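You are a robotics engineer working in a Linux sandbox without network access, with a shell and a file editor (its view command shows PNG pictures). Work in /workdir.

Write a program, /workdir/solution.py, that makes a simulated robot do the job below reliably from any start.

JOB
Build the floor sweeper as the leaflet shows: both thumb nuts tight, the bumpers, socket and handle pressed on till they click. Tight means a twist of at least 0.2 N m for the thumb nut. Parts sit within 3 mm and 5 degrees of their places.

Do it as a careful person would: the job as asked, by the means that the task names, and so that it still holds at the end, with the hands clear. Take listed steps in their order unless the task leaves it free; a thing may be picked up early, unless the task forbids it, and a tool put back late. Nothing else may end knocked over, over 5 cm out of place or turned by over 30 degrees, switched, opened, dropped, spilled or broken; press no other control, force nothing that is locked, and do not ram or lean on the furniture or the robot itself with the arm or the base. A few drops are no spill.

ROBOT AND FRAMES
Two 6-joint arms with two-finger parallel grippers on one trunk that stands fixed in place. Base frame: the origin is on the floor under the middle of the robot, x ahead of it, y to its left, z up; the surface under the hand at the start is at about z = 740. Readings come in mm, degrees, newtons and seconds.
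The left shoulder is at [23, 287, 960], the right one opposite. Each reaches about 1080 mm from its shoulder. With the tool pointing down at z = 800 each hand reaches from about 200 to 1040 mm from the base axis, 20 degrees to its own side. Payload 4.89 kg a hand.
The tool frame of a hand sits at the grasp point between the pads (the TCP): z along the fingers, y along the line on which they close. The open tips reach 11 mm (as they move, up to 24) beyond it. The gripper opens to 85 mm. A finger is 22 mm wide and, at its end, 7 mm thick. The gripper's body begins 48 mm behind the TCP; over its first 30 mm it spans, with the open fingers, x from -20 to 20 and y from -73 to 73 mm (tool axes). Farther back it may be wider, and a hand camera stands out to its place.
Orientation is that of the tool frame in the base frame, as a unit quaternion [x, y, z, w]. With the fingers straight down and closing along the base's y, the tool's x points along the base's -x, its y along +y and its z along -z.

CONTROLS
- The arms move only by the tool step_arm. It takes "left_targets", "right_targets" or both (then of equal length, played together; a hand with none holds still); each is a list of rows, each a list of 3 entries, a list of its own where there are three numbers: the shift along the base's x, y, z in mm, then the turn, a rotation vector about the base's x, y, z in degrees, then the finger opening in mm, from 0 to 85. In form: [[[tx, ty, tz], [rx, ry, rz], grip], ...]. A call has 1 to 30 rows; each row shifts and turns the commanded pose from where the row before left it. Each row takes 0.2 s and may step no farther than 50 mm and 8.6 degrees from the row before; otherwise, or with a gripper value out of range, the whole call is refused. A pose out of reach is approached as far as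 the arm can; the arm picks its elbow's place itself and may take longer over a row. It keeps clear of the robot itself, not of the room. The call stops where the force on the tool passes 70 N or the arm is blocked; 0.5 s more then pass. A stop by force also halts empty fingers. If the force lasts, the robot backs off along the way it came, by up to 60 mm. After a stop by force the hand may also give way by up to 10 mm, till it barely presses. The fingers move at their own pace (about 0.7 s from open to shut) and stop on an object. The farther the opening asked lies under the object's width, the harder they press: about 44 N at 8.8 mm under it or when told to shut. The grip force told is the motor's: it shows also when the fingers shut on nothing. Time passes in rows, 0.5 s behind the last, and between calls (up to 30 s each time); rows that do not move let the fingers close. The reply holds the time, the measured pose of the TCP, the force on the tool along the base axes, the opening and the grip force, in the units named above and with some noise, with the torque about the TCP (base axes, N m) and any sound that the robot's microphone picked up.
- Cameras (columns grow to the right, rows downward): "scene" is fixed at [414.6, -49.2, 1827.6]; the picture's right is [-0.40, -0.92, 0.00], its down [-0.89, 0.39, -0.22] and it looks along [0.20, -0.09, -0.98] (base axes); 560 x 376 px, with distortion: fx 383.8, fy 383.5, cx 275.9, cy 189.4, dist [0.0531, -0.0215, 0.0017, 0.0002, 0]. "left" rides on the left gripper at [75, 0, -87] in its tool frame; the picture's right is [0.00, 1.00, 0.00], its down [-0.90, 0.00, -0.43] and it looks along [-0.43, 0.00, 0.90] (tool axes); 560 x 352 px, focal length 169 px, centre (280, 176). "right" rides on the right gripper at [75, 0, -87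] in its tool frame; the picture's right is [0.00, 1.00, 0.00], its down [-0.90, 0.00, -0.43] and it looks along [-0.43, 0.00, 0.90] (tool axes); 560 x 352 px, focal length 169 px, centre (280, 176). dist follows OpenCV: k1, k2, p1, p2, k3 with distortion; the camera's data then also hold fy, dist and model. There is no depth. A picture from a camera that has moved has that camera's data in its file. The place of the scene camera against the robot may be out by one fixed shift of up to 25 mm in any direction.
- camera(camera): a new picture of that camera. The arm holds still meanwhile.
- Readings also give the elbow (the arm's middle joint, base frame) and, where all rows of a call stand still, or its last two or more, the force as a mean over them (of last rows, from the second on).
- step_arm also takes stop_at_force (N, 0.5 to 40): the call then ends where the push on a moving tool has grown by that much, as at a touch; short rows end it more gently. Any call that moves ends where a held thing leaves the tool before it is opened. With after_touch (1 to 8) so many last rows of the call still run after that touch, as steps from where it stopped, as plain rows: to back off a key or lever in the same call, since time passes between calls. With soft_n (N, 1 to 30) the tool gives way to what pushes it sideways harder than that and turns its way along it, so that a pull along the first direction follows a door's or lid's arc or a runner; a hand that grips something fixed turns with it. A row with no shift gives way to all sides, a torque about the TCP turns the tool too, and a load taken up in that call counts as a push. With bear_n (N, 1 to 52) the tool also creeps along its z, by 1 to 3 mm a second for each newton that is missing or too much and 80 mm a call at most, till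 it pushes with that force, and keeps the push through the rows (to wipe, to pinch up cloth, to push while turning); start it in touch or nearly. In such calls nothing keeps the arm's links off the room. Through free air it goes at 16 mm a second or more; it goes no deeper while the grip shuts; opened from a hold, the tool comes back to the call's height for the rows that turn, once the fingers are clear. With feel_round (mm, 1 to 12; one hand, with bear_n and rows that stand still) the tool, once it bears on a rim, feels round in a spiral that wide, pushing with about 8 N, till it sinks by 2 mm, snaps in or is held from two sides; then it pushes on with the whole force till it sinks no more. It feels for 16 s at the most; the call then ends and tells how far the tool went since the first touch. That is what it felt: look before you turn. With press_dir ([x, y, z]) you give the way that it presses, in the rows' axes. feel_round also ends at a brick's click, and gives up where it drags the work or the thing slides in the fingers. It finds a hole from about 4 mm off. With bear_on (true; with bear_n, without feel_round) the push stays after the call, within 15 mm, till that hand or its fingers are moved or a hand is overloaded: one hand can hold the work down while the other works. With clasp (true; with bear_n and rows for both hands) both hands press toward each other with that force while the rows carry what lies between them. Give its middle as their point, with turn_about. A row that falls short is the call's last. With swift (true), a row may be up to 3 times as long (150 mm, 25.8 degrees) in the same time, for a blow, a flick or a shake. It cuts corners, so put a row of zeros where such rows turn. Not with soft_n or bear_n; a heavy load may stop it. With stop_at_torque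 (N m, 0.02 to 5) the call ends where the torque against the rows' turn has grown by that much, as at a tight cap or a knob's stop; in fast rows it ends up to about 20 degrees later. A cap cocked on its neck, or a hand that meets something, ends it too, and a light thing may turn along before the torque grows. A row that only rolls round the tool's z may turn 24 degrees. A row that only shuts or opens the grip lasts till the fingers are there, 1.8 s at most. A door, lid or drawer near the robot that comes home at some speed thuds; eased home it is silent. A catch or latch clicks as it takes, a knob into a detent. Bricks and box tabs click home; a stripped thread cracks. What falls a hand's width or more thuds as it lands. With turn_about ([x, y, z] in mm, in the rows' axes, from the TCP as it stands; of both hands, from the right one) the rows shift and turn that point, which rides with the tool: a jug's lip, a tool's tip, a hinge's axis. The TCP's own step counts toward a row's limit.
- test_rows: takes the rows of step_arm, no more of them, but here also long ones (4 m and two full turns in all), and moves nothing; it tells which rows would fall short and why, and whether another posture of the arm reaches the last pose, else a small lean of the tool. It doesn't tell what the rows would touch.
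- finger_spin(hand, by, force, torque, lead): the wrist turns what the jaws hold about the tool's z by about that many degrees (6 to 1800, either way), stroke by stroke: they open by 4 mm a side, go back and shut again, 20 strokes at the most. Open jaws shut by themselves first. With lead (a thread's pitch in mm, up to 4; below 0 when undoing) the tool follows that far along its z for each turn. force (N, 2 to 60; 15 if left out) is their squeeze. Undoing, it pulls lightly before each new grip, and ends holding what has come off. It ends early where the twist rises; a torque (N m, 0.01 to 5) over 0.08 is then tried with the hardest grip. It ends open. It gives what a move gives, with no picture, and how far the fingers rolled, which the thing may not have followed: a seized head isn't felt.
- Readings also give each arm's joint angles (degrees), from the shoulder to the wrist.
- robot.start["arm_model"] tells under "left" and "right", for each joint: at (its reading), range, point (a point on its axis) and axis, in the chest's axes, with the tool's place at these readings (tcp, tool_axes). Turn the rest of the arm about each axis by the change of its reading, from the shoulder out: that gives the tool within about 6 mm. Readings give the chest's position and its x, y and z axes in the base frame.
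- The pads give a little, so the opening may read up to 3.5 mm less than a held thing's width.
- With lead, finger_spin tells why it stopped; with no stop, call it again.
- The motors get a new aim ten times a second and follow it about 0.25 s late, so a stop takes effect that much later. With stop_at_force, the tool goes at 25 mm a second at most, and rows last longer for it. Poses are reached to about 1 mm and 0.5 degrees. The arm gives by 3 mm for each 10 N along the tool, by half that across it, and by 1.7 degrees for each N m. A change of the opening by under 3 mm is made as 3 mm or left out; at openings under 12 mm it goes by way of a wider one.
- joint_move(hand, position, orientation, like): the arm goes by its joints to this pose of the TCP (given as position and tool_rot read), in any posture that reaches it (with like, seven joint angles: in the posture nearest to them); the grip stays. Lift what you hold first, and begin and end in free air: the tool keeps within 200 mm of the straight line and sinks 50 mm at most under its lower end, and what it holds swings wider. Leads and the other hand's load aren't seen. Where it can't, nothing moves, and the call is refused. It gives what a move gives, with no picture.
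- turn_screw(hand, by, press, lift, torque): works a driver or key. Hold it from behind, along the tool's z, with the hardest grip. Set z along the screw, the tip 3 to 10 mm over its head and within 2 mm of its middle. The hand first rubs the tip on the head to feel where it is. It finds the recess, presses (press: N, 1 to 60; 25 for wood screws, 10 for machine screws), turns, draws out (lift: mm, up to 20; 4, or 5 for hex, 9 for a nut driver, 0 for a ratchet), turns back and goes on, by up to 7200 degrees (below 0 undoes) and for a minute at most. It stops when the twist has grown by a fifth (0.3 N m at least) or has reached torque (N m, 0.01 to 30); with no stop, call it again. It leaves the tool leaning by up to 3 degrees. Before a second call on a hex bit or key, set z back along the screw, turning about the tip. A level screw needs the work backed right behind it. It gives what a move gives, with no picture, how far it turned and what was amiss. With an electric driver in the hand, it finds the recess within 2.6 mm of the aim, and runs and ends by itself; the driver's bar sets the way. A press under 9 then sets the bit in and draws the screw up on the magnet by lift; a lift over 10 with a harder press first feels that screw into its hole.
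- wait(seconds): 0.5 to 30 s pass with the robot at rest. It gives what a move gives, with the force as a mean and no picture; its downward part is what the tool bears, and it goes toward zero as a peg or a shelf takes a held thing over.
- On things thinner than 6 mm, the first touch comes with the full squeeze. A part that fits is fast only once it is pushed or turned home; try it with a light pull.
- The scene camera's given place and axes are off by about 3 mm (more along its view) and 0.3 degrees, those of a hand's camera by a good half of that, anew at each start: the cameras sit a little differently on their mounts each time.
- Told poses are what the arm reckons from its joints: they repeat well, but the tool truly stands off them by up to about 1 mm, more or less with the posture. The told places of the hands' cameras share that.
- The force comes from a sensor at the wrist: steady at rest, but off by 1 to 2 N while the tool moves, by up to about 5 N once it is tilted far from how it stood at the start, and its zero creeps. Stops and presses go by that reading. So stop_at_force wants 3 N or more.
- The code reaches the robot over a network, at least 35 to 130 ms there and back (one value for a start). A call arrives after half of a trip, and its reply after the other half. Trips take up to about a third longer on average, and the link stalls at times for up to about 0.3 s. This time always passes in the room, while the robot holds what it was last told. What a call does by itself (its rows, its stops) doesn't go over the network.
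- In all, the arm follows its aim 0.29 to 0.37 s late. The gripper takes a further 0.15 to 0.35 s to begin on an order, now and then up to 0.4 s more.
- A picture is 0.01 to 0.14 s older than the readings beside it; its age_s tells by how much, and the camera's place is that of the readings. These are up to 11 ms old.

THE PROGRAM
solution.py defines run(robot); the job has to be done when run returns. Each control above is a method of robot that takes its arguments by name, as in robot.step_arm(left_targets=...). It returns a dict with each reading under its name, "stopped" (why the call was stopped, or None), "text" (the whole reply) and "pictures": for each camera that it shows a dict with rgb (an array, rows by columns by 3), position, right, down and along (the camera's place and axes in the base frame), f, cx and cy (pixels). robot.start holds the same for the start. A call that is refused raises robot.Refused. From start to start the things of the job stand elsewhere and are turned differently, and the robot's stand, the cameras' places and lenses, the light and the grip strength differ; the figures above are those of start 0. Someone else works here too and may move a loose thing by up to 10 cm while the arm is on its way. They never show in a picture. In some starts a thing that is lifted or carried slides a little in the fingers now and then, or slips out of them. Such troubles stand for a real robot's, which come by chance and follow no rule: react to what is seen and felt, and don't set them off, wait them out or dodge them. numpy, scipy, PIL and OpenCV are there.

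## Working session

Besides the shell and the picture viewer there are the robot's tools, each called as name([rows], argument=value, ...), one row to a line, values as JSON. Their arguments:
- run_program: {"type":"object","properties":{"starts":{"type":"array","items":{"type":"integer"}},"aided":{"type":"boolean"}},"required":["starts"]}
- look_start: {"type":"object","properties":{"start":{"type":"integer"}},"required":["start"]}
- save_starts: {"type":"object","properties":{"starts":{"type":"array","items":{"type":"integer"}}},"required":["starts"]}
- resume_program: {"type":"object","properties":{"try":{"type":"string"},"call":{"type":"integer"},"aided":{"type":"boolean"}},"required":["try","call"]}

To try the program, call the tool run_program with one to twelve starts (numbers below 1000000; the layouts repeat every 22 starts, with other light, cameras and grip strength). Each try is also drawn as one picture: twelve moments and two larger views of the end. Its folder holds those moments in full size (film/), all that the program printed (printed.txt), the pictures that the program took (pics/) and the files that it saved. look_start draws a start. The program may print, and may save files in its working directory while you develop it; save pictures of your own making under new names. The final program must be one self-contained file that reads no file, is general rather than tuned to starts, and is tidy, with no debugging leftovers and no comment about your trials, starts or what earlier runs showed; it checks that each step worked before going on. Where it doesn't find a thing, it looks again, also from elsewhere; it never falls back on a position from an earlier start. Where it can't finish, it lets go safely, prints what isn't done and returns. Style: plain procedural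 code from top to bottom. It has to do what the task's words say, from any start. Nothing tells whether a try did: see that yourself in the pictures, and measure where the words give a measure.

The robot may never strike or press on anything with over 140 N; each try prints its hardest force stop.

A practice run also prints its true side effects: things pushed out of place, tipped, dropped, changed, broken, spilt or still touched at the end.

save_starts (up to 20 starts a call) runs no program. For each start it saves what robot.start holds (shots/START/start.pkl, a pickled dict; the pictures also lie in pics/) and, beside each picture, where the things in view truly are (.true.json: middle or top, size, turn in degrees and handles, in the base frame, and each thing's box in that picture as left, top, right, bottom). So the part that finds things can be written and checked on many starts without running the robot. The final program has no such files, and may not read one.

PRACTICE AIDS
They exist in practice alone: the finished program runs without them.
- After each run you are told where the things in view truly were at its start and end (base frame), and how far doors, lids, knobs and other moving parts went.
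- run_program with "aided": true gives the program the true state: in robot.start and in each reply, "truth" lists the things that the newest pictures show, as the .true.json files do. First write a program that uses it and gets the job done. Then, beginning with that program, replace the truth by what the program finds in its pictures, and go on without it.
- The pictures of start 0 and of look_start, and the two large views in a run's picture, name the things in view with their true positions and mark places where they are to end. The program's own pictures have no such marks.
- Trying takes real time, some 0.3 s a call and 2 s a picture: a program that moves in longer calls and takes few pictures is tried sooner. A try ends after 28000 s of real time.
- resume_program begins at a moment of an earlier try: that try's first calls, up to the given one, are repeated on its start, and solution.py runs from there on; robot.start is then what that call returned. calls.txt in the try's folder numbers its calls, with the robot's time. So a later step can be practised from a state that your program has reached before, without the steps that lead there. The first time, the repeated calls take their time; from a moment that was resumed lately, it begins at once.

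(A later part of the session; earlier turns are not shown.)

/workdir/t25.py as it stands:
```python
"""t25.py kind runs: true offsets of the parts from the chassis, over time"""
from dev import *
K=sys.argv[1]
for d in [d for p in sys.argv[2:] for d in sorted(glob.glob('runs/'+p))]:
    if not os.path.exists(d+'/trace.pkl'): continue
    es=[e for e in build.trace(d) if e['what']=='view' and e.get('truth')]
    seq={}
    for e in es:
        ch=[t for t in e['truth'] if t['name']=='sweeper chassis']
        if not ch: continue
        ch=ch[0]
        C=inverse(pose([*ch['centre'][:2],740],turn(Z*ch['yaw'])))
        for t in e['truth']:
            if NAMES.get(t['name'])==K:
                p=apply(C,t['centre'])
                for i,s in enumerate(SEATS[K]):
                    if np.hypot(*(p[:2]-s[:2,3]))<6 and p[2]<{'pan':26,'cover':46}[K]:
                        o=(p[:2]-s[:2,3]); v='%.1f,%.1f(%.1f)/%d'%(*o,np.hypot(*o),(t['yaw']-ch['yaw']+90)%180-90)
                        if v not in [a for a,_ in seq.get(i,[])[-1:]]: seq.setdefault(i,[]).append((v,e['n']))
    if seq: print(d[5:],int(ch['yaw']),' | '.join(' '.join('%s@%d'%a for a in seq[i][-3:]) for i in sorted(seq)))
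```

run_program(starts=[342,343,344,345,346,347,348,349,350,351,352,353])

```text
start 342: the program ran to its end; ended at 1731 s after 680 calls; force stops 0; side effects: none; picture: runs/029_start342/film.png
truly, at the start (base frame, mm): sweeper chassis middle [530.0, -28.0, 768.0], turned -3.0 degrees; brush roller middle [414.0, -397.0, 758.0], turned -115.0 degrees; drive wheel middle [412.0, -265.0, 754.0], turned 0.0 degrees; drive wheel middle [734.0, -482.0, 754.0], turned -102.0 degrees; drive wheel middle [652.0, -396.0, 766.0], turned 125.0 degrees; drive wheel middle [692.0, -454.0, 754.0], turned 147.0 degrees; brush comb middle [548.0, -334.0, 761.0], turned -87.0 degrees; dust pan middle [741.0, 205.0, 756.0], turned -88.0 degrees; brush comb middle [595.0, -331.0, 761.0], turned -87.0 degrees; dust pan middle [892.0, 243.0, 756.0], turned -153.0 degrees; sweeper cover middle [495.0, 184.0, 757.0], turned 178.0 degrees; thumb nut middle [620.0, -183.0, 747.0], turned -131.0 degrees; corner bumper middle [713.0, -177.0, 747.0], turned 120.0 degrees; thumb nut middle [723.0, 32.0, 747.0], turned -60.0 degrees; corner bumper middle [778.0, -7.0, 755.0], turned 92.0 degrees; handle socket middle [947.0, -356.0, 752.0], turned -143.0 degrees
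truly, at the end (base frame, mm): sweeper chassis middle [530.0, -28.0, 768.0], turned -3.0 degrees; sweeper cover middle [531.0, -29.0, 783.0], turned 177.0 degrees; thumb nut middle [615.0, -33.0, 790.0], turned -137.0 degrees; corner bumper middle [642.0, -99.0, 757.0], turned 105.0 degrees; thumb nut middle [444.0, -23.0, 790.0], turned -126.0 degrees; corner bumper middle [410.0, -85.0, 757.0], turned 70.0 degrees; handle socket middle [531.0, -29.0, 806.0], turned -40.0 degrees; telescopic handle middle [531.0, -29.0, 912.0], turned -44.0 degrees; lane divider middle [635.0, -566.0, 773.0], turned -90.0 degrees; lane divider middle [635.0, -612.0, 773.0], turned -90.0 degrees; lane divider middle [635.0, -658.0, 773.0], turned -90.0 degrees; dishcloth middle [644.0, 611.0, 759.0], its own corners [[601.0, 643.0, 741.0], [592.0, 545.0, 741.0], [737.0, 529.0, 741.0], [729.0, 727.0, 743.0]], 29% lying open; lane divider middle [635.0, -704.0, 773.0], turned -90.0 degrees
The sweeper is built.

start 343: the program ran to its end; ended at 1789 s after 717 calls; force stops 0; side effects: none; picture: runs/029_start343/film.png
truly, at the start (base frame, mm): sweeper chassis middle [552.0, 65.0, 768.0], turned 70.0 degrees; brush roller middle [487.0, -174.0, 764.0], turned 12.0 degrees; drive wheel middle [836.0, -207.0, 754.0], turned 13.0 degrees; drive wheel middle [694.0, -336.0, 754.0], turned 70.0 degrees; drive wheel middle [852.0, -316.0, 754.0], turned 23.0 degrees; drive wheel middle [753.0, -81.0, 754.0], turned -124.0 degrees; brush comb middle [595.0, -195.0, 761.0], turned -90.0 degrees; dust pan middle [694.0, 349.0, 756.0], turned 98.0 degrees; brush comb middle [642.0, -195.0, 761.0], turned -90.0 degrees; dust pan middle [779.0, 328.0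, 756.0], turned -97.0 degrees; sweeper cover middle [518.0, 353.0, 757.0], turned -48.0 degrees; thumb nut middle [698.0, 243.0, 747.0], turned 63.0 degrees; corner bumper middle [788.0, 202.0, 747.0], turned 74.0 degrees; thumb nut middle [737.0, 19.0, 755.0], turned -90.0 degrees; corner bumper middle [790.0, -42.0, 747.0], turned 0.0 degrees; handle socket middle [699.0, -70.0, 752.0], turned 179.0 degrees
truly, at the end (base frame, mm): sweeper chassis middle [554.0, 65.0, 768.0], turned 70.0 degrees; sweeper cover middle [555.0, 65.0, 783.0], turned -110.0 degrees; thumb nut middle [583.0, 146.0, 790.0], turned 27.0 degrees; corner bumper middle [653.0, 153.0, 757.0], turned 153.0 degrees; thumb nut middle [525.0, -15.0, 790.0], turned -146.0 degrees; corner bumper middle [574.0, -66.0, 757.0], turned 55.0 degrees; handle socket middle [555.0, 65.0, 806.0], turned -75.0 degrees; telescopic handle middle [555.0, 65.0, 912.0], turned -60.0 degrees; lane divider middle [585.0, -554.0, 773.0], turned -90.0 degrees; lane divider middle [585.0, -508.0, 773.0], turned -90.0 degrees; lane divider middle [585.0, -462.0, 773.0], turned -90.0 degrees; lane divider middle [585.0, -416.0, 773.0], turned -90.0 degrees; divider holder middle [635.0, -485.0, 752.0], turned -90.0 degrees; dishcloth middle [594.0, 761.0, 759.0], its own corners [[551.0, 793.0, 741.0], [542.0, 695.0, 741.0], [687.0, 679.0, 741.0], [680.0, 877.0, 743.0]], 29% lying open; display base middle [605.0, -740.0, 753.0], turned -90.0 degrees; display header middle [740.0, -485.0, 810.0], turned -90.0 degrees
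roller: the roller is no longer in the fingers
roller: the roller is no longer in the fingers
socket: the socket has to be taken anew
The sweeper is built.

start 344: the program ran to its end; ended at 1758 s after 696 calls; force stops 0; side effects: none; picture: runs/029_start344/film.png
truly, at the start (base frame, mm): sweeper chassis middle [517.0, 93.0, 768.0], turned 94.0 degrees; brush roller middle [535.0, -195.0, 769.0], turned -90.0 degrees; drive wheel middle [434.0, -236.0, 754.0], turned -14.0 degrees; drive wheel middle [774.0, -304.0, 754.0], turned -101.0 degrees; drive wheel middle [841.0, -265.0, 754.0], turned -130.0 degrees; drive wheel middle [554.0, -294.0, 758.0], turned 74.0 degrees; brush comb middle [595.0, -195.0, 761.0], turned -90.0 degrees; dust pan middle [728.0, 331.0, 756.0], turned 90.0 degrees; brush comb middle [642.0, -195.0, 761.0], turned -90.0 degrees; dust pan middle [833.0, 407.0, 756.0], turned -39.0 degrees; sweeper cover middle [562.0, 334.0, 757.0], turned -9.0 degrees; thumb nut middle [669.0, 155.0, 747.0], turned 28.0 degrees; corner bumper middle [784.0, 141.0, 753.0], turned -42.0 degrees; thumb nut middle [669.0, 67.0, 747.0], turned -74.0 degrees; corner bumper middle [728.0, -59.0, 753.0], turned -165.0 degrees; handle socket middle [771.0, 223.0, 752.0], turned -158.0 degrees
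truly, at the end (base frame, mm): sweeper chassis middle [519.0, 91.0, 768.0], turned 94.0 degrees; sweeper cover middle [520.0, 91.0, 783.0], turned -86.0 degrees; thumb nut middle [512.0, 176.0, 790.0], turned 20.0 degrees; thumb nut middle [525.0, 6.0, 790.0], turned -127.0 degrees; corner bumper middle [591.0, -20.0, 757.0], turned 109.0 degrees; handle socket middle [520.0, 91.0, 806.0], turned 54.0 degrees; telescopic handle middle [520.0, 91.0, 912.0], turned -65.0 degrees; lane divider middle [585.0, -554.0, 773.0], turned -90.0 degrees; lane divider middle [585.0, -508.0, 773.0], turned -90.0 degrees; lane divider middle [585.0, -462.0, 773.0], turned -90.0 degrees; lane divider middle [585.0, -416.0, 773.0], turned -90.0 degrees; divider holder middle [635.0, -485.0, 752.0], turned -90.0 degrees; dishcloth middle [594.0, 761.0, 759.0], its own corners [[551.0, 793.0, 741.0], [542.0, 695.0, 741.0], [687.0, 679.0, 741.0], [680.0, 877.0, 743.0]], 29% lying open; display base middle [605.0, -740.0, 753.0], turned -90.0 degrees; display header middle [740.0, -485.0, 810.0], turned -90.0 degrees
wheel: the wheel is no longer in the fingers
comb: the comb is no longer in the fingers
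The sweeper is built.

start 345: the program ran to its end; ended at 1721 s after 654 calls; force stops 0; side effects: none; picture: runs/029_start345/film.png
truly, at the start (base frame, mm): sweeper chassis middle [695.0, 10.0, 768.0], turned -90.0 degrees; brush roller middle [527.0, -251.0, 758.0], turned 172.0 degrees; drive wheel middle [837.0, -365.0, 754.0], turned -176.0 degrees; drive wheel middle [930.0, -322.0, 754.0], turned 116.0 degrees; drive wheel middle [844.0, -169.0, 769.0], turned -85.0 degrees; drive wheel middle [923.0, -261.0, 754.0], turned 32.0 degrees; brush comb middle [682.0, -238.0, 761.0], turned -85.0 degrees; dust pan middle [512.0, 86.0, 756.0], turned -75.0 degrees; brush comb middle [729.0, -234.0, 761.0], turned -85.0 degrees; dust pan middle [930.0, 305.0, 756.0], turned -34.0 degrees; sweeper cover middle [715.0, 307.0, 757.0], turned 6.0 degrees; thumb nut middle [855.0, 155.0, 751.0], turned 11.0 degrees; corner bumper middle [535.0, -15.0, 747.0], turned 177.0 degrees; thumb nut middle [871.0, 1.0, 755.0], turned 160.0 degrees; corner bumper middle [865.0, 94.0, 755.0], turned 1.0 degrees; handle socket middle [728.0, 178.0, 752.0], turned 49.0 degrees
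truly, at the end (base frame, mm): sweeper chassis middle [693.0, 5.0, 768.0], turned -93.0 degrees; sweeper cover middle [695.0, 5.0, 783.0], turned -93.0 degrees; thumb nut middle [698.0, 90.0, 790.0], turned -109.0 degrees; corner bumper middle [623.0, -107.0, 757.0], turned -127.0 degrees; thumb nut middle [688.0, -80.0, 790.0], turned 126.0 degrees; corner bumper middle [636.0, 125.0, 757.0], turned -142.0 degrees; handle socket middle [695.0, 5.0, 806.0], turned 136.0 degrees; telescopic handle middle [695.0, 5.0, 912.0], turned -83.0 degrees; lane divider middle [685.0, -558.0, 773.0], turned -90.0 degrees; lane divider middle [685.0, -604.0, 773.0], turned -90.0 degrees; lane divider middle [685.0, -512.0, 773.0], turned -90.0 degrees; lane divider middle [685.0, -466.0, 773.0], turned -90.0 degrees
pan: the pan is no longer in the fingers
The sweeper is built.

start 346: the program ran to its end; ended at 1809 s after 687 calls; force stops 0; side effects: none; picture: runs/029_start346/film.png
truly, at the start (base frame, mm): sweeper chassis middle [650.0, 67.0, 768.0], turned -90.0 degrees; brush roller middle [557.0, -260.0, 766.0], turned 70.0 degrees; drive wheel middle [742.0, -86.0, 754.0], turned 3.0 degrees; drive wheel middle [515.0, -81.0, 754.0], turned -143.0 degrees; drive wheel middle [834.0, -315.0, 754.0], turned 177.0 degrees; drive wheel middle [872.0, -284.0, 754.0], turned -81.0 degrees; brush comb middle [645.0, -195.0, 761.0], turned -90.0 degrees; dust pan middle [764.0, 359.0, 756.0], turned -91.0 degrees; brush comb middle [692.0, -195.0, 761.0], turned -90.0 degrees; dust pan middle [833.0, 353.0, 756.0], turned -94.0 degrees; sweeper cover middle [577.0, 388.0, 757.0], turned -118.0 degrees; thumb nut middle [529.0, -2.0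, 747.0], turned 108.0 degrees; corner bumper middle [836.0, 56.0, 747.0], turned 1.0 degrees; thumb nut middle [740.0, -344.0, 747.0], turned -131.0 degrees; corner bumper middle [827.0, -27.0, 751.0], turned -68.0 degrees; handle socket middle [739.0, 12.0, 752.0], turned -177.0 degrees
truly, at the end (base frame, mm): sweeper chassis middle [648.0, 65.0, 768.0], turned -90.0 degrees; sweeper cover middle [649.0, 65.0, 783.0], turned -91.0 degrees; thumb nut middle [648.0, -21.0, 790.0], turned 97.0 degrees; corner bumper middle [585.0, 181.0, 757.0], turned -79.0 degrees; thumb nut middle [649.0, 150.0, 790.0], turned -151.0 degrees; corner bumper middle [583.0, -51.0, 757.0], turned -20.0 degrees; handle socket middle [649.0, 65.0, 806.0], turned 85.0 degrees; telescopic handle middle [649.0, 65.0, 912.0], turned -50.0 degrees; lane divider middle [635.0, -554.0, 773.0], turned -90.0 degrees; lane divider middle [635.0, -508.0, 773.0], turned -90.0 degrees; lane divider middle [635.0, -462.0, 773.0], turned -90.0 degrees; lane divider middle [635.0, -416.0, 773.0], turned -90.0 degrees
The sweeper is built.

start 347: the program ran to its end; ended at 1714 s after 676 calls; force stops 0; side effects: none; picture: runs/029_start347/film.png
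truly, at the start (base frame, mm): sweeper chassis middle [641.0, -55.0, 768.0], turned -90.0 degrees; brush roller middle [507.0, -331.0, 763.0], turned 35.0 degrees; drive wheel middle [881.0, -363.0, 754.0], turned 74.0 degrees; drive wheel middle [820.0, -463.0, 754.0], turned -147.0 degrees; drive wheel middle [536.0, -60.0, 754.0], turned 146.0 degrees; drive wheel middle [775.0, -295.0, 766.0], turned 30.0 degrees; brush comb middle [636.0, -310.0, 761.0], turned -85.0 degrees; dust pan middle [756.0, 237.0, 756.0], turned -97.0 degrees; brush comb middle [683.0, -306.0, 761.0], turned -85.0 degrees; dust pan middle [822.0, 232.0, 756.0], turned -88.0 degrees; sweeper cover middle [579.0, 291.0, 757.0], turned -123.0 degrees; thumb nut middle [774.0, 42.0, 755.0], turned -77.0 degrees; corner bumper middle [895.0, 259.0, 747.0], turned 44.0 degrees; thumb nut middle [468.0, -202.0, 747.0], turned -118.0 degrees; corner bumper middle [788.0, -116.0, 755.0], turned -94.0 degrees; handle socket middle [513.0, 83.0, 752.0], turned 78.0 degrees
truly, at the end (base frame, mm): sweeper chassis middle [643.0, -55.0, 768.0], turned -90.0 degrees; sweeper cover middle [644.0, -55.0, 783.0], turned -90.0 degrees; thumb nut middle [643.0, 30.0, 790.0], turned -123.0 degrees; corner bumper middle [579.0, 61.0, 757.0], turned -47.0 degrees; thumb nut middle [643.0, -141.0, 790.0], turned -125.0 degrees; corner bumper middle [579.0, -171.0, 757.0], turned -16.0 degrees; handle socket middle [644.0, -55.0, 806.0], turned 137.0 degrees; telescopic handle middle [644.0, -55.0, 912.0], turned -48.0 degrees; lane divider middle [635.0, -562.0, 773.0], turned -90.0 degrees; lane divider middle [635.0, -516.0, 773.0], turned -90.0 degrees; lane divider middle [635.0, -608.0, 773.0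], turned -90.0 degrees; lane divider middle [635.0, -654.0, 773.0], turned -90.0 degrees; divider holder middle [685.0, -585.0, 752.0], turned -90.0 degrees
pan: the pan is no longer in the fingers
The sweeper is built.

start 348: the program ran to its end; ended at 1787 s after 718 calls; force stops 0; side effects: none; picture: runs/029_start348/film.png
truly, at the start (base frame, mm): sweeper chassis middle [586.0, 54.0, 768.0], turned -175.0 degrees; brush roller middle [545.0, -161.0, 758.0], turned 82.0 degrees; drive wheel middle [609.0, -325.0, 754.0], turned 35.0 degrees; drive wheel middle [952.0, -312.0, 754.0], turned 27.0 degrees; drive wheel middle [653.0, -174.0, 766.0], turned -175.0 degrees; drive wheel middle [745.0, -340.0, 754.0], turned 53.0 degrees; brush comb middle [695.0, -201.0, 761.0], turned -90.0 degrees; dust pan middle [801.0, 311.0, 756.0], turned -73.0 degrees; brush comb middle [742.0, -201.0, 761.0], turned -90.0 degrees; dust pan middle [876.0, 366.0, 756.0], turned 91.0 degrees; sweeper cover middle [611.0, 299.0, 757.0], turned 28.0 degrees; thumb nut middle [951.0, 325.0, 747.0], turned -136.0 degrees; corner bumper middle [820.0, 165.0, 755.0], turned -180.0 degrees; thumb nut middle [830.0, 13.0, 755.0], turned -73.0 degrees; corner bumper middle [752.0, 43.0, 747.0], turned -142.0 degrees; handle socket middle [887.0, 197.0, 752.0], turned -179.0 degrees
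truly, at the end (base frame, mm): sweeper chassis middle [588.0, 55.0, 768.0], turned -175.0 degrees; sweeper cover middle [589.0, 56.0, 783.0], turned 5.0 degrees; thumb nut middle [503.0, 48.0, 790.0], turned 174.0 degrees; corner bumper middle [467.0, 109.0, 757.0], turned -125.0 degrees; thumb nut middle [673.0, 63.0, 790.0], turned 134.0 degrees; handle socket middle [589.0, 56.0, 806.0], turned 64.0 degrees; telescopic handle middle [589.0, 56.0, 912.0], turned -57.0 degrees; lane divider middle [685.0, -554.0, 773.0], turned -90.0 degrees; lane divider middle [685.0, -508.0, 773.0], turned -90.0 degrees; lane divider middle [685.0, -462.0, 773.0], turned -90.0 degrees
cover: the cover is no longer in the fingers
nut: the nut is no longer in the fingers
The sweeper is built.

start 349: the program ran to its end; ended at 1598 s after 631 calls; force stops 0; side effects: none; picture: runs/029_start349/film.png
truly, at the start (base frame, mm): sweeper chassis middle [645.0, 60.0, 768.0], turned -90.0 degrees; brush roller middle [450.0, -146.0, 763.0], turned 142.0 degrees; drive wheel middle [771.0, -296.0, 758.0], turned 154.0 degrees; drive wheel middle [517.0, -49.0, 754.0], turned -31.0 degrees; drive wheel middle [743.0, -157.0, 769.0], turned -97.0 degrees; drive wheel middle [671.0, -251.0, 766.0], turned -155.0 degrees; brush comb middle [571.0, -193.0, 761.0], turned -97.0 degrees; dust pan middle [772.0, 342.0, 756.0], turned -71.0 degrees; brush comb middle [618.0, -198.0, 761.0], turned -97.0 degrees; dust pan middle [878.0, 352.0, 756.0], turned 108.0 degrees; sweeper cover middle [596.0, 316.0, 757.0], turned 24.0 degrees; thumb nut middle [764.0, 219.0, 747.0], turned -77.0 degrees; corner bumper middle [823.0, 107.0, 755.0], turned -104.0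 degrees; thumb nut middle [818.0, 28.0, 755.0], turned 46.0 degrees; corner bumper middle [509.0, 106.0, 747.0], turned -33.0 degrees; handle socket middle [747.0, 19.0, 752.0], turned 91.0 degrees
truly, at the end (base frame, mm): sweeper chassis middle [646.0, 53.0, 768.0], turned -91.0 degrees; sweeper cover middle [648.0, 53.0, 783.0], turned 89.0 degrees; thumb nut middle [647.0, 138.0, 790.0], turned -105.0 degrees; corner bumper middle [581.0, -62.0, 757.0], turned 177.0 degrees; thumb nut middle [645.0, -33.0, 790.0], turned 55.0 degrees; corner bumper middle [584.0, 170.0, 757.0], turned -105.0 degrees; handle socket middle [648.0, 53.0, 806.0], turned 41.0 degrees; telescopic handle middle [648.0, 53.0, 912.0], turned -74.0 degrees; lane divider middle [635.0, -554.0, 773.0], turned -90.0 degrees; lane divider middle [635.0, -508.0, 773.0], turned -90.0 degrees; lane divider middle [635.0, -462.0, 773.0], turned -90.0 degrees; lane divider middle [635.0, -416.0, 773.0], turned -90.0 degrees
The sweeper is built.

start 350: the program ran to its end; ended at 1669 s after 668 calls; force stops 0; side effects: none; picture: runs/029_start350/film.png
truly, at the start (base frame, mm): sweeper chassis middle [483.0, 83.0, 768.0], turned 49.0 degrees; brush roller middle [509.0, -244.0, 758.0], turned -64.0 degrees; drive wheel middle [858.0, -322.0, 754.0], turned 158.0 degrees; drive wheel middle [738.0, -269.0, 766.0], turned -37.0 degrees; drive wheel middle [920.0, -256.0, 754.0], turned 62.0 degrees; drive wheel middle [645.0, -304.0, 754.0], turned -151.0 degrees; brush comb middle [645.0, -195.0, 761.0], turned -90.0 degrees; dust pan middle [692.0, 317.0, 756.0], turned -81.0 degrees; brush comb middle [692.0, -195.0, 761.0], turned -90.0 degrees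; dust pan middle [896.0, 378.0, 756.0], turned -95.0 degrees; sweeper cover middle [524.0, 368.0, 757.0], turned 75.0 degrees; thumb nut middle [659.0, 111.0, 747.0], turned 93.0 degrees; corner bumper middle [835.0, 187.0, 747.0], turned 94.0 degrees; thumb nut middle [751.0, 32.0, 752.0], turned -114.0 degrees; corner bumper middle [508.0, -111.0, 747.0], turned 26.0 degrees; handle socket middle [881.0, -187.0, 752.0], turned -160.0 degrees
truly, at the end (base frame, mm): sweeper chassis middle [481.0, 80.0, 768.0], turned 48.0 degrees; sweeper cover middle [483.0, 80.0, 783.0], turned 48.0 degrees; thumb nut middle [539.0, 144.0, 790.0], turned 80.0 degrees; corner bumper middle [607.0, 124.0, 757.0], turned 153.0 degrees; thumb nut middle [424.0, 17.0, 790.0], turned -169.0 degrees; corner bumper middle [452.0, -49.0, 757.0], turned 53.0 degrees; handle socket middle [483.0, 80.0, 806.0], turned 70.0 degrees; lane divider middle [635.0, -554.0, 773.0], turned -90.0 degrees; lane divider middle [635.0, -508.0, 773.0], turned -90.0 degrees; lane divider middle [635.0, -462.0, 773.0], turned -90.0 degrees; lane divider middle [635.0, -416.0, 773.0], turned -90.0 degrees
The sweeper is built.

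start 351: the program ran to its end; ended at 1858 s after 707 calls; force stops 0; side effects: none; picture: runs/029_start351/film.png
truly, at the start (base frame, mm): sweeper chassis middle [494.0, 17.0, 768.0], turned 10.0 degrees; brush roller middle [566.0, -235.0, 762.0], turned -53.0 degrees; drive wheel middle [915.0, -236.0, 754.0], turned 17.0 degrees; drive wheel middle [910.0, -276.0, 754.0], turned -170.0 degrees; drive wheel middle [758.0, -34.0, 754.0], turned 123.0 degrees; drive wheel middle [797.0, -346.0, 754.0], turned 54.0 degrees; brush comb middle [695.0, -195.0, 761.0], turned -90.0 degrees; dust pan middle [798.0, 398.0, 756.0], turned 78.0 degrees; brush comb middle [742.0, -195.0, 761.0], turned -90.0 degrees; dust pan middle [953.0, 366.0, 756.0], turned 38.0 degrees; sweeper cover middle [549.0, 313.0, 757.0], turned -5.0 degrees; thumb nut middle [664.0, 71.0, 747.0], turned 13.0 degrees; corner bumper middle [751.0, 273.0, 747.0], turned 15.0 degrees; thumb nut middle [756.0, 200.0, 747.0], turned 40.0 degrees; corner bumper middle [697.0, 120.0, 747.0], turned -109.0 degrees; handle socket middle [866.0, 241.0, 752.0], turned 107.0 degrees
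truly, at the end (base frame, mm): sweeper chassis middle [493.0, 18.0, 768.0], turned 10.0 degrees; sweeper cover middle [494.0, 19.0, 783.0], turned 10.0 degrees; thumb nut middle [577.0, 33.0, 790.0], turned 3.0 degrees; corner bumper middle [389.0, -65.0, 757.0], turned 28.0 degrees; thumb nut middle [408.0, 3.0, 790.0], turned -47.0 degrees; corner bumper middle [618.0, -25.0, 757.0], turned -90.0 degrees; handle socket middle [494.0, 19.0, 806.0], turned 61.0 degrees; telescopic handle middle [494.0, 19.0, 912.0], turned -52.0 degrees; lane divider middle [685.0, -554.0, 773.0], turned -90.0 degrees; lane divider middle [685.0, -508.0, 773.0], turned -90.0 degrees; lane divider middle [685.0, -462.0, 773.0], turned -90.0 degrees
wheel: the hand met something on its way
wheel: the wheel had to be drawn into the open first
comb: the comb is not where it was
The sweeper is built.

start 352: the program ran to its end; ended at 1872 s after 696 calls; force stops 0; side effects: none; picture: runs/029_start352/film.png
truly, at the start (base frame, mm): sweeper chassis middle [628.0, -84.0, 768.0], turned -95.0 degrees; brush roller middle [441.0, -427.0, 759.0], turned -43.0 degrees; drive wheel middle [932.0, -430.0, 754.0], turned 139.0 degrees; drive wheel middle [668.0, -451.0, 754.0], turned 143.0 degrees; drive wheel middle [779.0, -448.0, 754.0], turned 130.0 degrees; drive wheel middle [867.0, -486.0, 754.0], turned 53.0 degrees; brush comb middle [645.0, -345.0, 761.0], turned -90.0 degrees; dust pan middle [664.0, 96.0, 756.0], turned -3.0 degrees; brush comb middle [692.0, -345.0, 761.0], turned -90.0 degrees; dust pan middle [868.0, 181.0, 756.0], turned -132.0 degrees; sweeper cover middle [505.0, 225.0, 757.0], turned 5.0 degrees; thumb nut middle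 [766.0, 117.0, 747.0], turned 156.0 degrees; corner bumper middle [775.0, -137.0, 755.0], turned 2.0 degrees; thumb nut middle [481.0, -75.0, 747.0], turned -174.0 degrees; corner bumper middle [426.0, -220.0, 747.0], turned 175.0 degrees; handle socket middle [769.0, -43.0, 760.0], turned 19.0 degrees
truly, at the end (base frame, mm): sweeper chassis middle [628.0, -89.0, 768.0], turned -95.0 degrees; sweeper cover middle [629.0, -90.0, 783.0], turned -95.0 degrees; thumb nut middle [621.0, -174.0, 790.0], turned 84.0 degrees; corner bumper middle [574.0, 32.0, 757.0], turned 74.0 degrees; thumb nut middle [635.0, -4.0, 790.0], turned 176.0 degrees; corner bumper middle [554.0, -199.0, 757.0], turned -110.0 degrees; handle socket middle [629.0, -90.0, 806.0], turned -48.0 degrees; telescopic handle middle [629.0, -90.0, 912.0], turned -61.0 degrees; lane divider middle [635.0, -566.0, 773.0], turned -90.0 degrees; lane divider middle [635.0, -612.0, 773.0], turned -90.0 degrees; lane divider middle [635.0, -658.0, 773.0], turned -90.0 degrees; dishcloth middle [644.0, 611.0, 759.0], its own corners [[601.0, 643.0, 741.0], [592.0, 545.0, 741.0], [737.0, 529.0, 741.0], [730.0, 727.0, 743.0]], 29% lying open; lane divider middle [635.0, -704.0, 773.0], turned -90.0 degrees
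The sweeper is built.

start 353: the program ran to its end; ended at 1722 s after 666 calls; force stops 0; side effects: none; picture: runs/029_start353/film.png
truly, at the start (base frame, mm): sweeper chassis middle [605.0, 62.0, 768.0], turned -87.0 degrees; brush roller middle [510.0, -182.0, 766.0], turned 115.0 degrees; drive wheel middle [741.0, -311.0, 754.0], turned 165.0 degrees; drive wheel middle [821.0, -318.0, 754.0], turned 78.0 degrees; drive wheel middle [621.0, -303.0, 754.0], turned -98.0 degrees; drive wheel middle [833.0, -179.0, 754.0], turned 116.0 degrees; brush comb middle [595.0, -195.0, 761.0], turned -90.0 degrees; dust pan middle [765.0, 283.0, 756.0], turned 91.0 degrees; brush comb middle [642.0, -195.0, 761.0], turned -90.0 degrees; dust pan middle [872.0, 356.0, 756.0], turned 163.0 degrees; sweeper cover middle [479.0, 350.0, 757.0], turned 75.0 degrees; thumb nut middle [403.0, 145.0, 747.0], turned 77.0 degrees; corner bumper middle [458.0, 27.0, 747.0], turned 21.0 degrees; thumb nut middle [768.0, 160.0, 755.0], turned -133.0 degrees; corner bumper middle [759.0, -43.0, 755.0], turned -87.0 degrees; handle socket middle [695.0, 231.0, 752.0], turned 76.0 degrees
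truly, at the end (base frame, mm): sweeper chassis middle [607.0, 63.0, 768.0], turned -88.0 degrees; sweeper cover middle [609.0, 63.0, 783.0], turned 92.0 degrees; thumb nut middle [604.0, 148.0, 790.0], turned 71.0 degrees; corner bumper middle [548.0, -56.0, 757.0], turned -38.0 degrees; thumb nut middle [611.0, -22.0, 790.0], turned -179.0 degrees; corner bumper middle [538.0, 176.0, 757.0], turned -7.0 degrees; handle socket middle [609.0, 63.0, 806.0], turned 145.0 degrees; telescopic handle middle [609.0, 63.0, 912.0], turned -51.0 degrees; lane divider middle [585.0, -554.0, 773.0], turned -90.0 degrees; lane divider middle [585.0, -508.0, 773.0], turned -90.0 degrees; lane divider middle [585.0, -462.0, 773.0], turned -90.0 degrees; lane divider middle [585.0, -416.0, 773.0], turned -90.0 degrees; divider holder middle [635.0, -485.0, 752.0], turned -90.0 degrees; dishcloth middle [594.0, 761.0, 759.0], its own corners [[551.0, 793.0, 741.0], [542.0, 695.0, 741.0], [687.0, 679.0, 741.0], [680.0, 877.0, 743.0]], 29% lying open; display base middle [605.0, -740.0, 753.0], turned -90.0 degrees; display header middle [740.0, -485.0, 810.0], turned -90.0 degrees
wheel: the hand met something on its way
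The sweeper is built.
```

```bash
cd /workdir && python3 - <<'EOF'
import cv2,glob,numpy as np
ims=[]
for s in (344,348,350):
    f=sorted(glob.glob(f'runs/029_start{s}/film/*.png'))
    print(f[-1:], cv2.imread(f[-1]).shape if f else None)
    ims.append(cv2.imread(f'runs/029_start{s}/film.png')[600:,:640])
    ims.append(cv2.resize(cv2.imread(f[-1]),(640,400)) if f else ims[-1]*0)
cv2.imwrite('v/ends029.png',np.vstack([np.hstack(ims[i:i+2]) for i in (0,2,4)]))
EOF
```

```text
['runs/029_start344/film/11_1758s.png'] (400, 640, 3)
['runs/029_start348/film/11_1787s.png'] (400, 640, 3)
['runs/029_start350/film/11_1669s.png'] (400, 640, 3)
```

View /workdir/v/ends029.png

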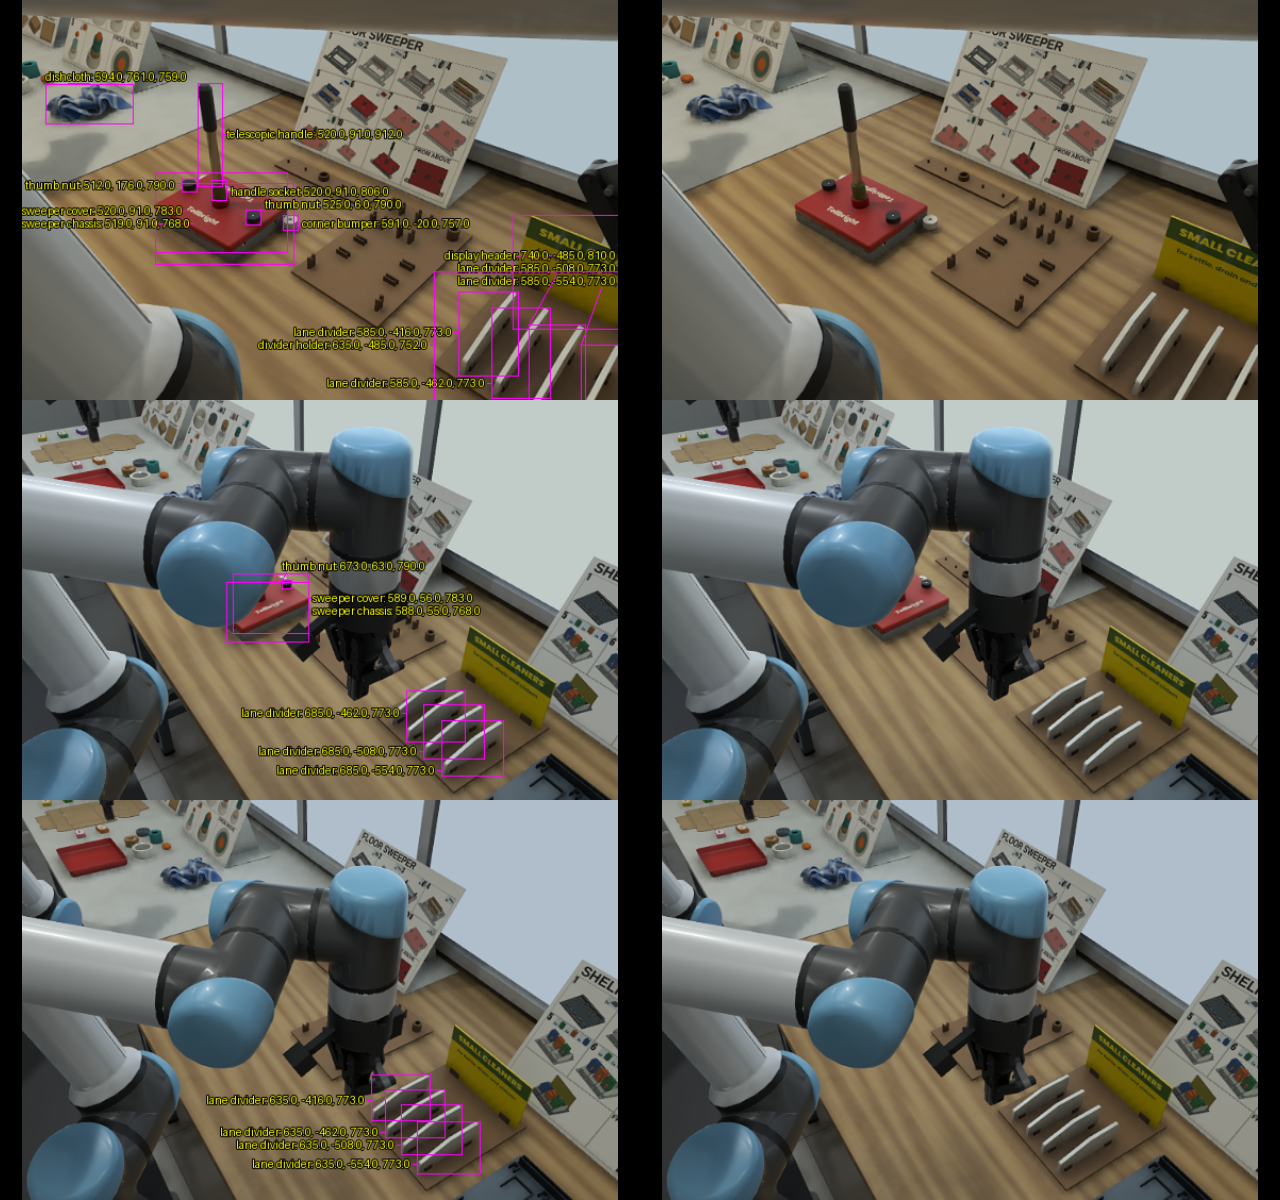

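```bash
cd /workdir && python3 - <<'EOF'
import cv2,glob,numpy as np,os
ims=[]
for s in (344,348,350):
    f=sorted(glob.glob(f'runs/029_start{s}/pics/*.png'),key=lambda f:int(os.path.basename(f).split('_')[0]))
    print(f[-4:])
    ims.append(cv2.imread(f'runs/029_start{s}/film.png')[600:,640:])
    ims.append(cv2.resize(cv2.imread(f[-2]),(640,400)) if f else ims[-1]*0)
cv2.imwrite('v/ends029b.png',np.vstack([np.hstack(ims[i:i+2]) for i in (0,2,4)]))
EOF
tail -2 runs/029_start344/calls.txt runs/029_start348/calls.txt runs/029_start350/calls.txt 2>/dev/null || for s in 344 348 350; do tail -n 1 runs/029_start$s/calls.txt; done
```

```text
['runs/029_start344/pics/727_right.png', 'runs/029_start344/pics/735_right.png', 'runs/029_start344/pics/737_right.png', 'runs/029_start344/pics/740_right.png']
['runs/029_start348/pics/751_right.png', 'runs/029_start348/pics/759_right.png', 'runs/029_start348/pics/761_right.png', 'runs/029_start348/pics/764_right.png']
['runs/029_start350/pics/698_right.png', 'runs/029_start350/pics/706_right.png', 'runs/029_start350/pics/708_right.png', 'runs/029_start350/pics/711_right.png']
696 1757.5 s step_arm
718 1786.7 s step_arm
668 1668.8 s step_arm
```

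View /workdir/v/ends029b.png

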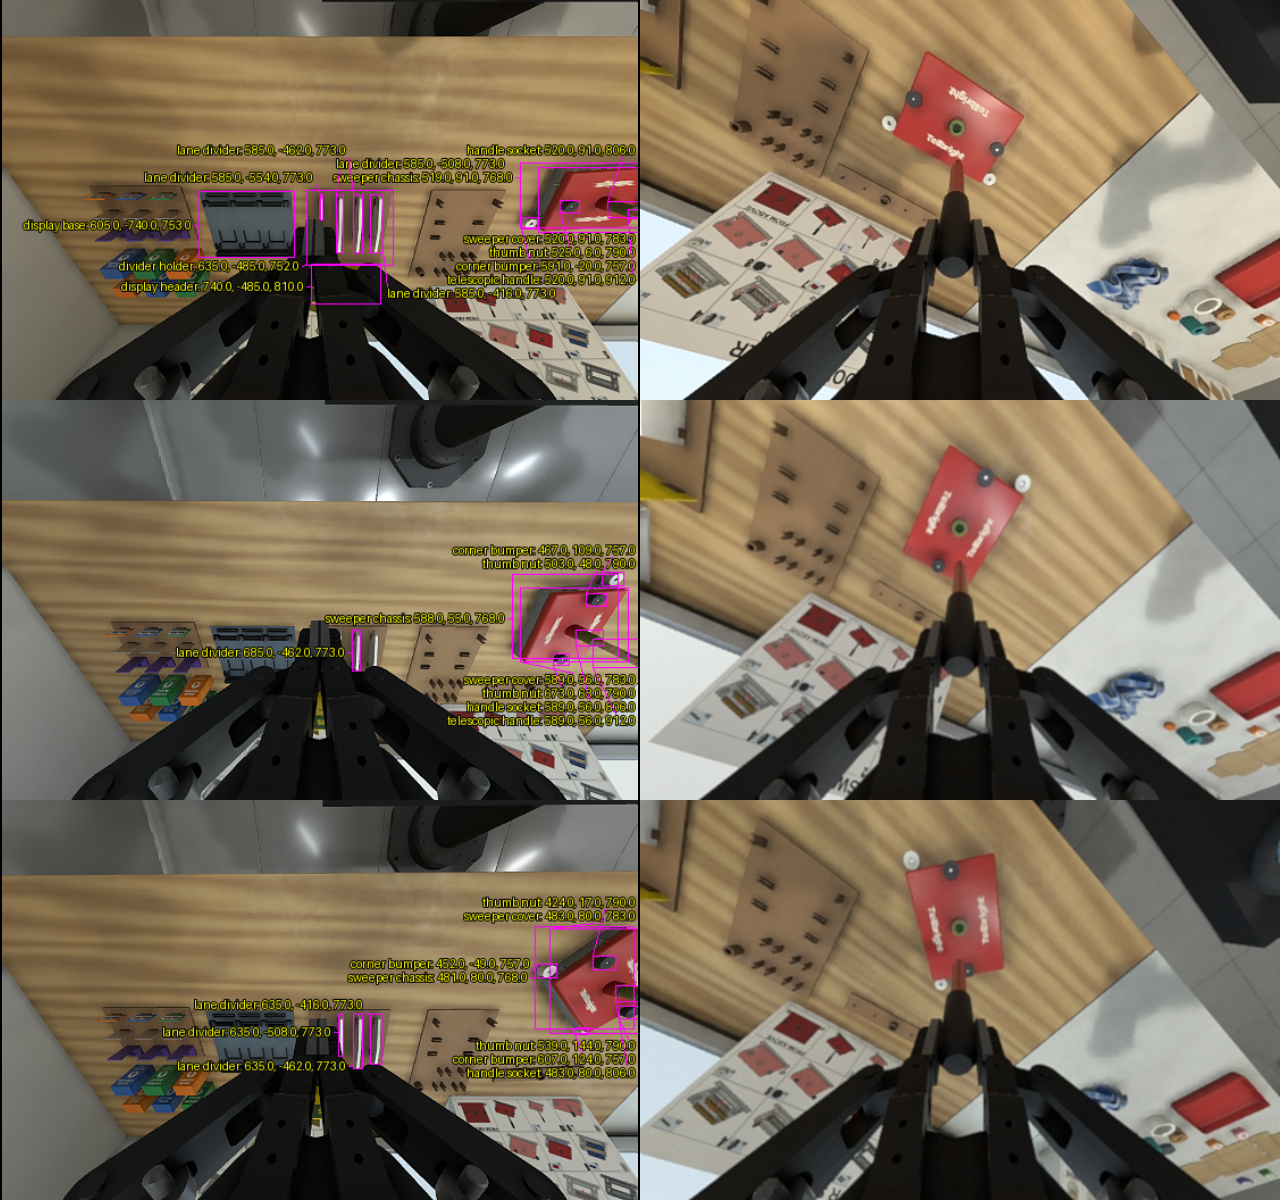

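```bash
cd /workdir && cmp solution.py final_029.py && cat > solution.py <<'EOF'
def run(robot):
    robot.step_arm(left_targets=[[[0, 0, 20], [0, 0, 0], 85]] * 4 + [[[22, -28, 0], [0, 0, 0], 85]] * 12)
    robot.camera(camera="left")
EOF
python3 t25.py pan '028*' | cut -c1-200; python3 t25.py cover '028*' | cut -c1-120
```

```text
028_start263 10 -0.8,-0.3(0.9)/0@504 0.4,0.5(0.6)/0@552 -0.8,-0.3(0.9)/0@590 | -1.2,0.7(1.3)/0@504 -0.2,0.5(0.5)/0@532 -1.2,0.7(1.3)/0@590
028_start266 -90 1.0,-0.7(1.2)/1@455 1.0,-0.7(1.2)/0@506 0.0,-0.7(0.7)/0@546 | 0.0,0.7(0.7)/0@352 -1.0,0.7(1.2)/0@546 0.0,0.7(0.7)/0@630
028_start267 -92 -1.2,-0.8(1.4)/-1@488 -1.2,-0.8(1.4)/0@509 -1.3,0.2(1.3)/0@621 | -0.7,0.7(1.0)/1@462 0.2,0.7(0.8)/0@488 -0.8,0.7(1.1)/0@509
028_start268 17 0.3,0.0(0.3)/0@630 1.3,-0.3(1.3)/0@653 0.3,0.0(0.3)/0@730 | -0.3,-0.0(0.3)/0@630 -0.6,-1.0(1.1)/0@691 0.6,-0.3(0.7)/0@730
028_start269 -96 0.3,0.1(0.3)/1@474 0.3,0.1(0.3)/0@501 1.2,0.2(1.3)/1@599 | -0.1,-1.0(1.1)/0@452 -1.2,-0.2(1.3)/0@474 -0.3,-0.1(0.3)/0@501
028_start270 -92 0.8,-0.7(1.1)/-1@544 -0.2,-0.7(0.8)/-1@585 0.8,-0.7(1.1)/-1@627 | 0.4,-1.2(1.3)/0@494 0.4,-0.2(0.4)/0@524 1.3,-0.2(1.3)/0@544
028_start271 -91 1.0,0.3(1.0)/-1@489 0.9,0.3(0.9)/0@511 0.9,-0.7(1.1)/0@649 | 1.1,-0.3(1.2)/0@439 1.0,-0.3(1.0)/-1@458 0.1,-0.3(0.3)/0@511
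028_start272 177 -1.3,1.2(1.8)/1@460 -1.3,1.2(1.8)/0@473 -1.4,1.2(1.8)/0@631 | -1.8,0.7(1.9)/1@495 -1.8,0.7(1.9)/0@536 -1.7,1.7(2.4)/0@631
028_start273 -88 0.2,-0.7(0.8)/0@364 | 0.7,-0.3(0.8)/0@487 1.8,0.7(1.9)/0@508 1.7,-0.3(1.8)/0@587
028_start274 -123 0.7,0.1(0.7)/-1@369 -0.6,0.4(0.7)/-1@476 0.2,0.4(0.4)/0@497 | -0.7,-0.1(0.7)/0@476 -0.2,-0.4(0.4)/0@497 -0.8,0.5(0.9)/0@532
028_start285 10 1.2,-0.7(1.3)/0@542 1.3,0.3(1.4)/0@563 0.4,0.5(0.6)/0@603 | -0.2,0.5(0.5)/0@407
028_start307 9 0.7,2.5(2.5)/0@562 0.4,1.6(1.7)/1@599 0.4,1.6(1.7)/0@638 | 1.2,2.3(2.6)/0@513 -0.8,2.5(2.6)/0@599 0.2,2.3(2.3)/0@638
028_start263 10 1.0,-0.2(1.0)/0@454 2.1,0.6(2.2)/0@552 1.0,-0.2(1.0)/0@590
028_start266 -90 0.0,1.0(1.0)/0@455 0.0,2.0(2.0)/0@506 -1.0,2.0(2.2)/0@546
028_start267 -92 -1.1,0.9(1.4)/1@441 -0.1,1.0(1.0)/0@462 -0.0,1.0(1.0)/0@488
028_start268 17 1.9,-0.6(2.0)/0@653 1.6,-1.5(2.2)/0@691 1.9,-0.6(2.0)/0@730
028_start269 -96 -1.2,1.9(2.2)/0@474 -0.2,2.0(2.0)/0@501 -0.1,1.0(1.0)/0@599
028_start270 -92 -1.1,0.9(1.4)/0@524 -1.0,1.0(1.4)/0@544 -0.0,1.0(1.0)/0@657
028_start271 -91 -1.0,1.0(1.4)/0@458 0.0,1.0(1.0)/0@489 -0.0,1.0(1.0)/0@511
028_start272 177 -2.0,0.9(2.2)/1@460 -1.0,1.0(1.4)/0@473 -1.1,0.9(1.4)/0@631
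028_start273 -88 0.1,2.0(2.0)/0@422 1.1,2.0(2.2)/0@548 1.0,1.0(1.4)/0@587
028_start274 -123 -1.1,1.7(2.0)/-1@476 -0.5,0.8(1.0)/0@497 -1.1,1.7(2.0)/0@532
028_start285 10 1.8,-1.3(2.2)/0@542 2.0,-0.3(2.0)/0@563 1.0,-0.2(1.0)/0@603
028_start307 9 0.8,-1.2(1.4)/0@492 2.0,-0.3(2.0)/0@513 1.0,-0.2(1.0)/0@599
```

resume_program(try="029_start348", call=718)

```text
start 348: the program ran to its end; ended at 1791 s after 2 calls; force stops 0; side effects: none; picture: runs/030_start348/film.png
truly, at the start (base frame, mm): sweeper chassis middle [586.0, 54.0, 768.0], turned -175.0 degrees; brush roller middle [545.0, -161.0, 758.0], turned 82.0 degrees; drive wheel middle [609.0, -325.0, 754.0], turned 35.0 degrees; drive wheel middle [952.0, -312.0, 754.0], turned 27.0 degrees; drive wheel middle [653.0, -174.0, 766.0], turned -175.0 degrees; drive wheel middle [745.0, -340.0, 754.0], turned 53.0 degrees; brush comb middle [695.0, -201.0, 761.0], turned -90.0 degrees; dust pan middle [801.0, 311.0, 756.0], turned -73.0 degrees; brush comb middle [742.0, -201.0, 761.0], turned -90.0 degrees; dust pan middle [876.0, 366.0, 756.0], turned 91.0 degrees; sweeper cover middle [611.0, 299.0, 757.0], turned 28.0 degrees; thumb nut middle [951.0, 325.0, 747.0], turned -136.0 degrees; corner bumper middle [820.0, 165.0, 755.0], turned -180.0 degrees; thumb nut middle [830.0, 13.0, 755.0], turned -73.0 degrees; corner bumper middle [752.0, 43.0, 747.0], turned -142.0 degrees; handle socket middle [887.0, 197.0, 752.0], turned -179.0 degrees
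truly, at the end (base frame, mm): sweeper chassis middle [588.0, 55.0, 768.0], turned -175.0 degrees; sweeper cover middle [589.0, 56.0, 783.0], turned 5.0 degrees; thumb nut middle [503.0, 48.0, 790.0], turned 174.0 degrees; corner bumper middle [467.0, 109.0, 757.0], turned -125.0 degrees; thumb nut middle [673.0, 63.0, 790.0], turned 134.0 degrees; corner bumper middle [698.0, 129.0, 757.0], turned -121.0 degrees; handle socket middle [589.0, 56.0, 806.0], turned 64.0 degrees; telescopic handle middle [589.0, 56.0, 912.0], turned -57.0 degrees; lane divider middle [685.0, -554.0, 773.0], turned -90.0 degrees; lane divider middle [685.0, -508.0, 773.0], turned -90.0 degrees; lane divider middle [685.0, -462.0, 773.0], turned -90.0 degrees
```

resume_program(try="029_start350", call=668)

```text
start 350: the program ran to its end; ended at 1673 s after 2 calls; force stops 0; side effects: none; picture: runs/031_start350/film.png
truly, at the start (base frame, mm): sweeper chassis middle [483.0, 83.0, 768.0], turned 49.0 degrees; brush roller middle [509.0, -244.0, 758.0], turned -64.0 degrees; drive wheel middle [858.0, -322.0, 754.0], turned 158.0 degrees; drive wheel middle [738.0, -269.0, 766.0], turned -37.0 degrees; drive wheel middle [920.0, -256.0, 754.0], turned 62.0 degrees; drive wheel middle [645.0, -304.0, 754.0], turned -151.0 degrees; brush comb middle [645.0, -195.0, 761.0], turned -90.0 degrees; dust pan middle [692.0, 317.0, 756.0], turned -81.0 degrees; brush comb middle [692.0, -195.0, 761.0], turned -90.0 degrees; dust pan middle [896.0, 378.0, 756.0], turned -95.0 degrees; sweeper cover middle [524.0, 368.0, 757.0], turned 75.0 degrees; thumb nut middle [659.0, 111.0, 747.0], turned 93.0 degrees; corner bumper middle [835.0, 187.0, 747.0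], turned 94.0 degrees; thumb nut middle [751.0, 32.0, 752.0], turned -114.0 degrees; corner bumper middle [508.0, -111.0, 747.0], turned 26.0 degrees; handle socket middle [881.0, -187.0, 752.0], turned -160.0 degrees
truly, at the end (base frame, mm): sweeper chassis middle [481.0, 80.0, 768.0], turned 48.0 degrees; sweeper cover middle [483.0, 80.0, 783.0], turned 48.0 degrees; thumb nut middle [539.0, 144.0, 790.0], turned 80.0 degrees; corner bumper middle [607.0, 124.0, 757.0], turned 153.0 degrees; thumb nut middle [424.0, 17.0, 790.0], turned -169.0 degrees; corner bumper middle [452.0, -49.0, 757.0], turned 53.0 degrees; handle socket middle [483.0, 80.0, 806.0], turned 70.0 degrees; telescopic handle middle [483.0, 80.0, 912.0], turned -50.0 degrees; lane divider middle [635.0, -554.0, 773.0], turned -90.0 degrees; lane divider middle [635.0, -508.0, 773.0], turned -90.0 degrees; lane divider middle [635.0, -462.0, 773.0], turned -90.0 degrees; lane divider middle [635.0, -416.0, 773.0], turned -90.0 degrees
```

resume_program(try="029_start344", call=696)

```text
start 344: the program ran to its end; ended at 1762 s after 2 calls; force stops 0; side effects: none; picture: runs/032_start344/film.png
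truly, at the start (base frame, mm): sweeper chassis middle [517.0, 93.0, 768.0], turned 94.0 degrees; brush roller middle [535.0, -195.0, 769.0], turned -90.0 degrees; drive wheel middle [434.0, -236.0, 754.0], turned -14.0 degrees; drive wheel middle [774.0, -304.0, 754.0], turned -101.0 degrees; drive wheel middle [841.0, -265.0, 754.0], turned -130.0 degrees; drive wheel middle [554.0, -294.0, 758.0], turned 74.0 degrees; brush comb middle [595.0, -195.0, 761.0], turned -90.0 degrees; dust pan middle [728.0, 331.0, 756.0], turned 90.0 degrees; brush comb middle [642.0, -195.0, 761.0], turned -90.0 degrees; dust pan middle [833.0, 407.0, 756.0], turned -39.0 degrees; sweeper cover middle [562.0, 334.0, 757.0], turned -9.0 degrees; thumb nut middle [669.0, 155.0, 747.0], turned 28.0 degrees; corner bumper middle [784.0, 141.0, 753.0], turned -42.0 degrees; thumb nut middle [669.0, 67.0, 747.0], turned -74.0 degrees; corner bumper middle [728.0, -59.0, 753.0], turned -165.0 degrees; handle socket middle [771.0, 223.0, 752.0], turned -158.0 degrees
truly, at the end (base frame, mm): sweeper chassis middle [519.0, 91.0, 768.0], turned 94.0 degrees; sweeper cover middle [520.0, 91.0, 783.0], turned -86.0 degrees; thumb nut middle [512.0, 176.0, 790.0], turned 20.0 degrees; corner bumper middle [574.0, 211.0, 757.0], turned -128.0 degrees; thumb nut middle [525.0, 6.0, 790.0], turned -127.0 degrees; corner bumper middle [591.0, -20.0, 757.0], turned 109.0 degrees; handle socket middle [520.0, 91.0, 806.0], turned 54.0 degrees; telescopic handle middle [520.0, 91.0, 912.0], turned -65.0 degrees; lane divider middle [585.0, -554.0, 773.0], turned -90.0 degrees; lane divider middle [585.0, -508.0, 773.0], turned -90.0 degrees; lane divider middle [585.0, -462.0, 773.0], turned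 -90.0 degrees; lane divider middle [585.0, -416.0, 773.0], turned -90.0 degrees; divider holder middle [635.0, -485.0, 752.0], turned -90.0 degrees; display base middle [605.0, -740.0, 753.0], turned -90.0 degrees; display header middle [740.0, -485.0, 810.0], turned -90.0 degrees
```

```bash
cd /workdir && cp final_029.py solution.py
```

```text
(no output)
```

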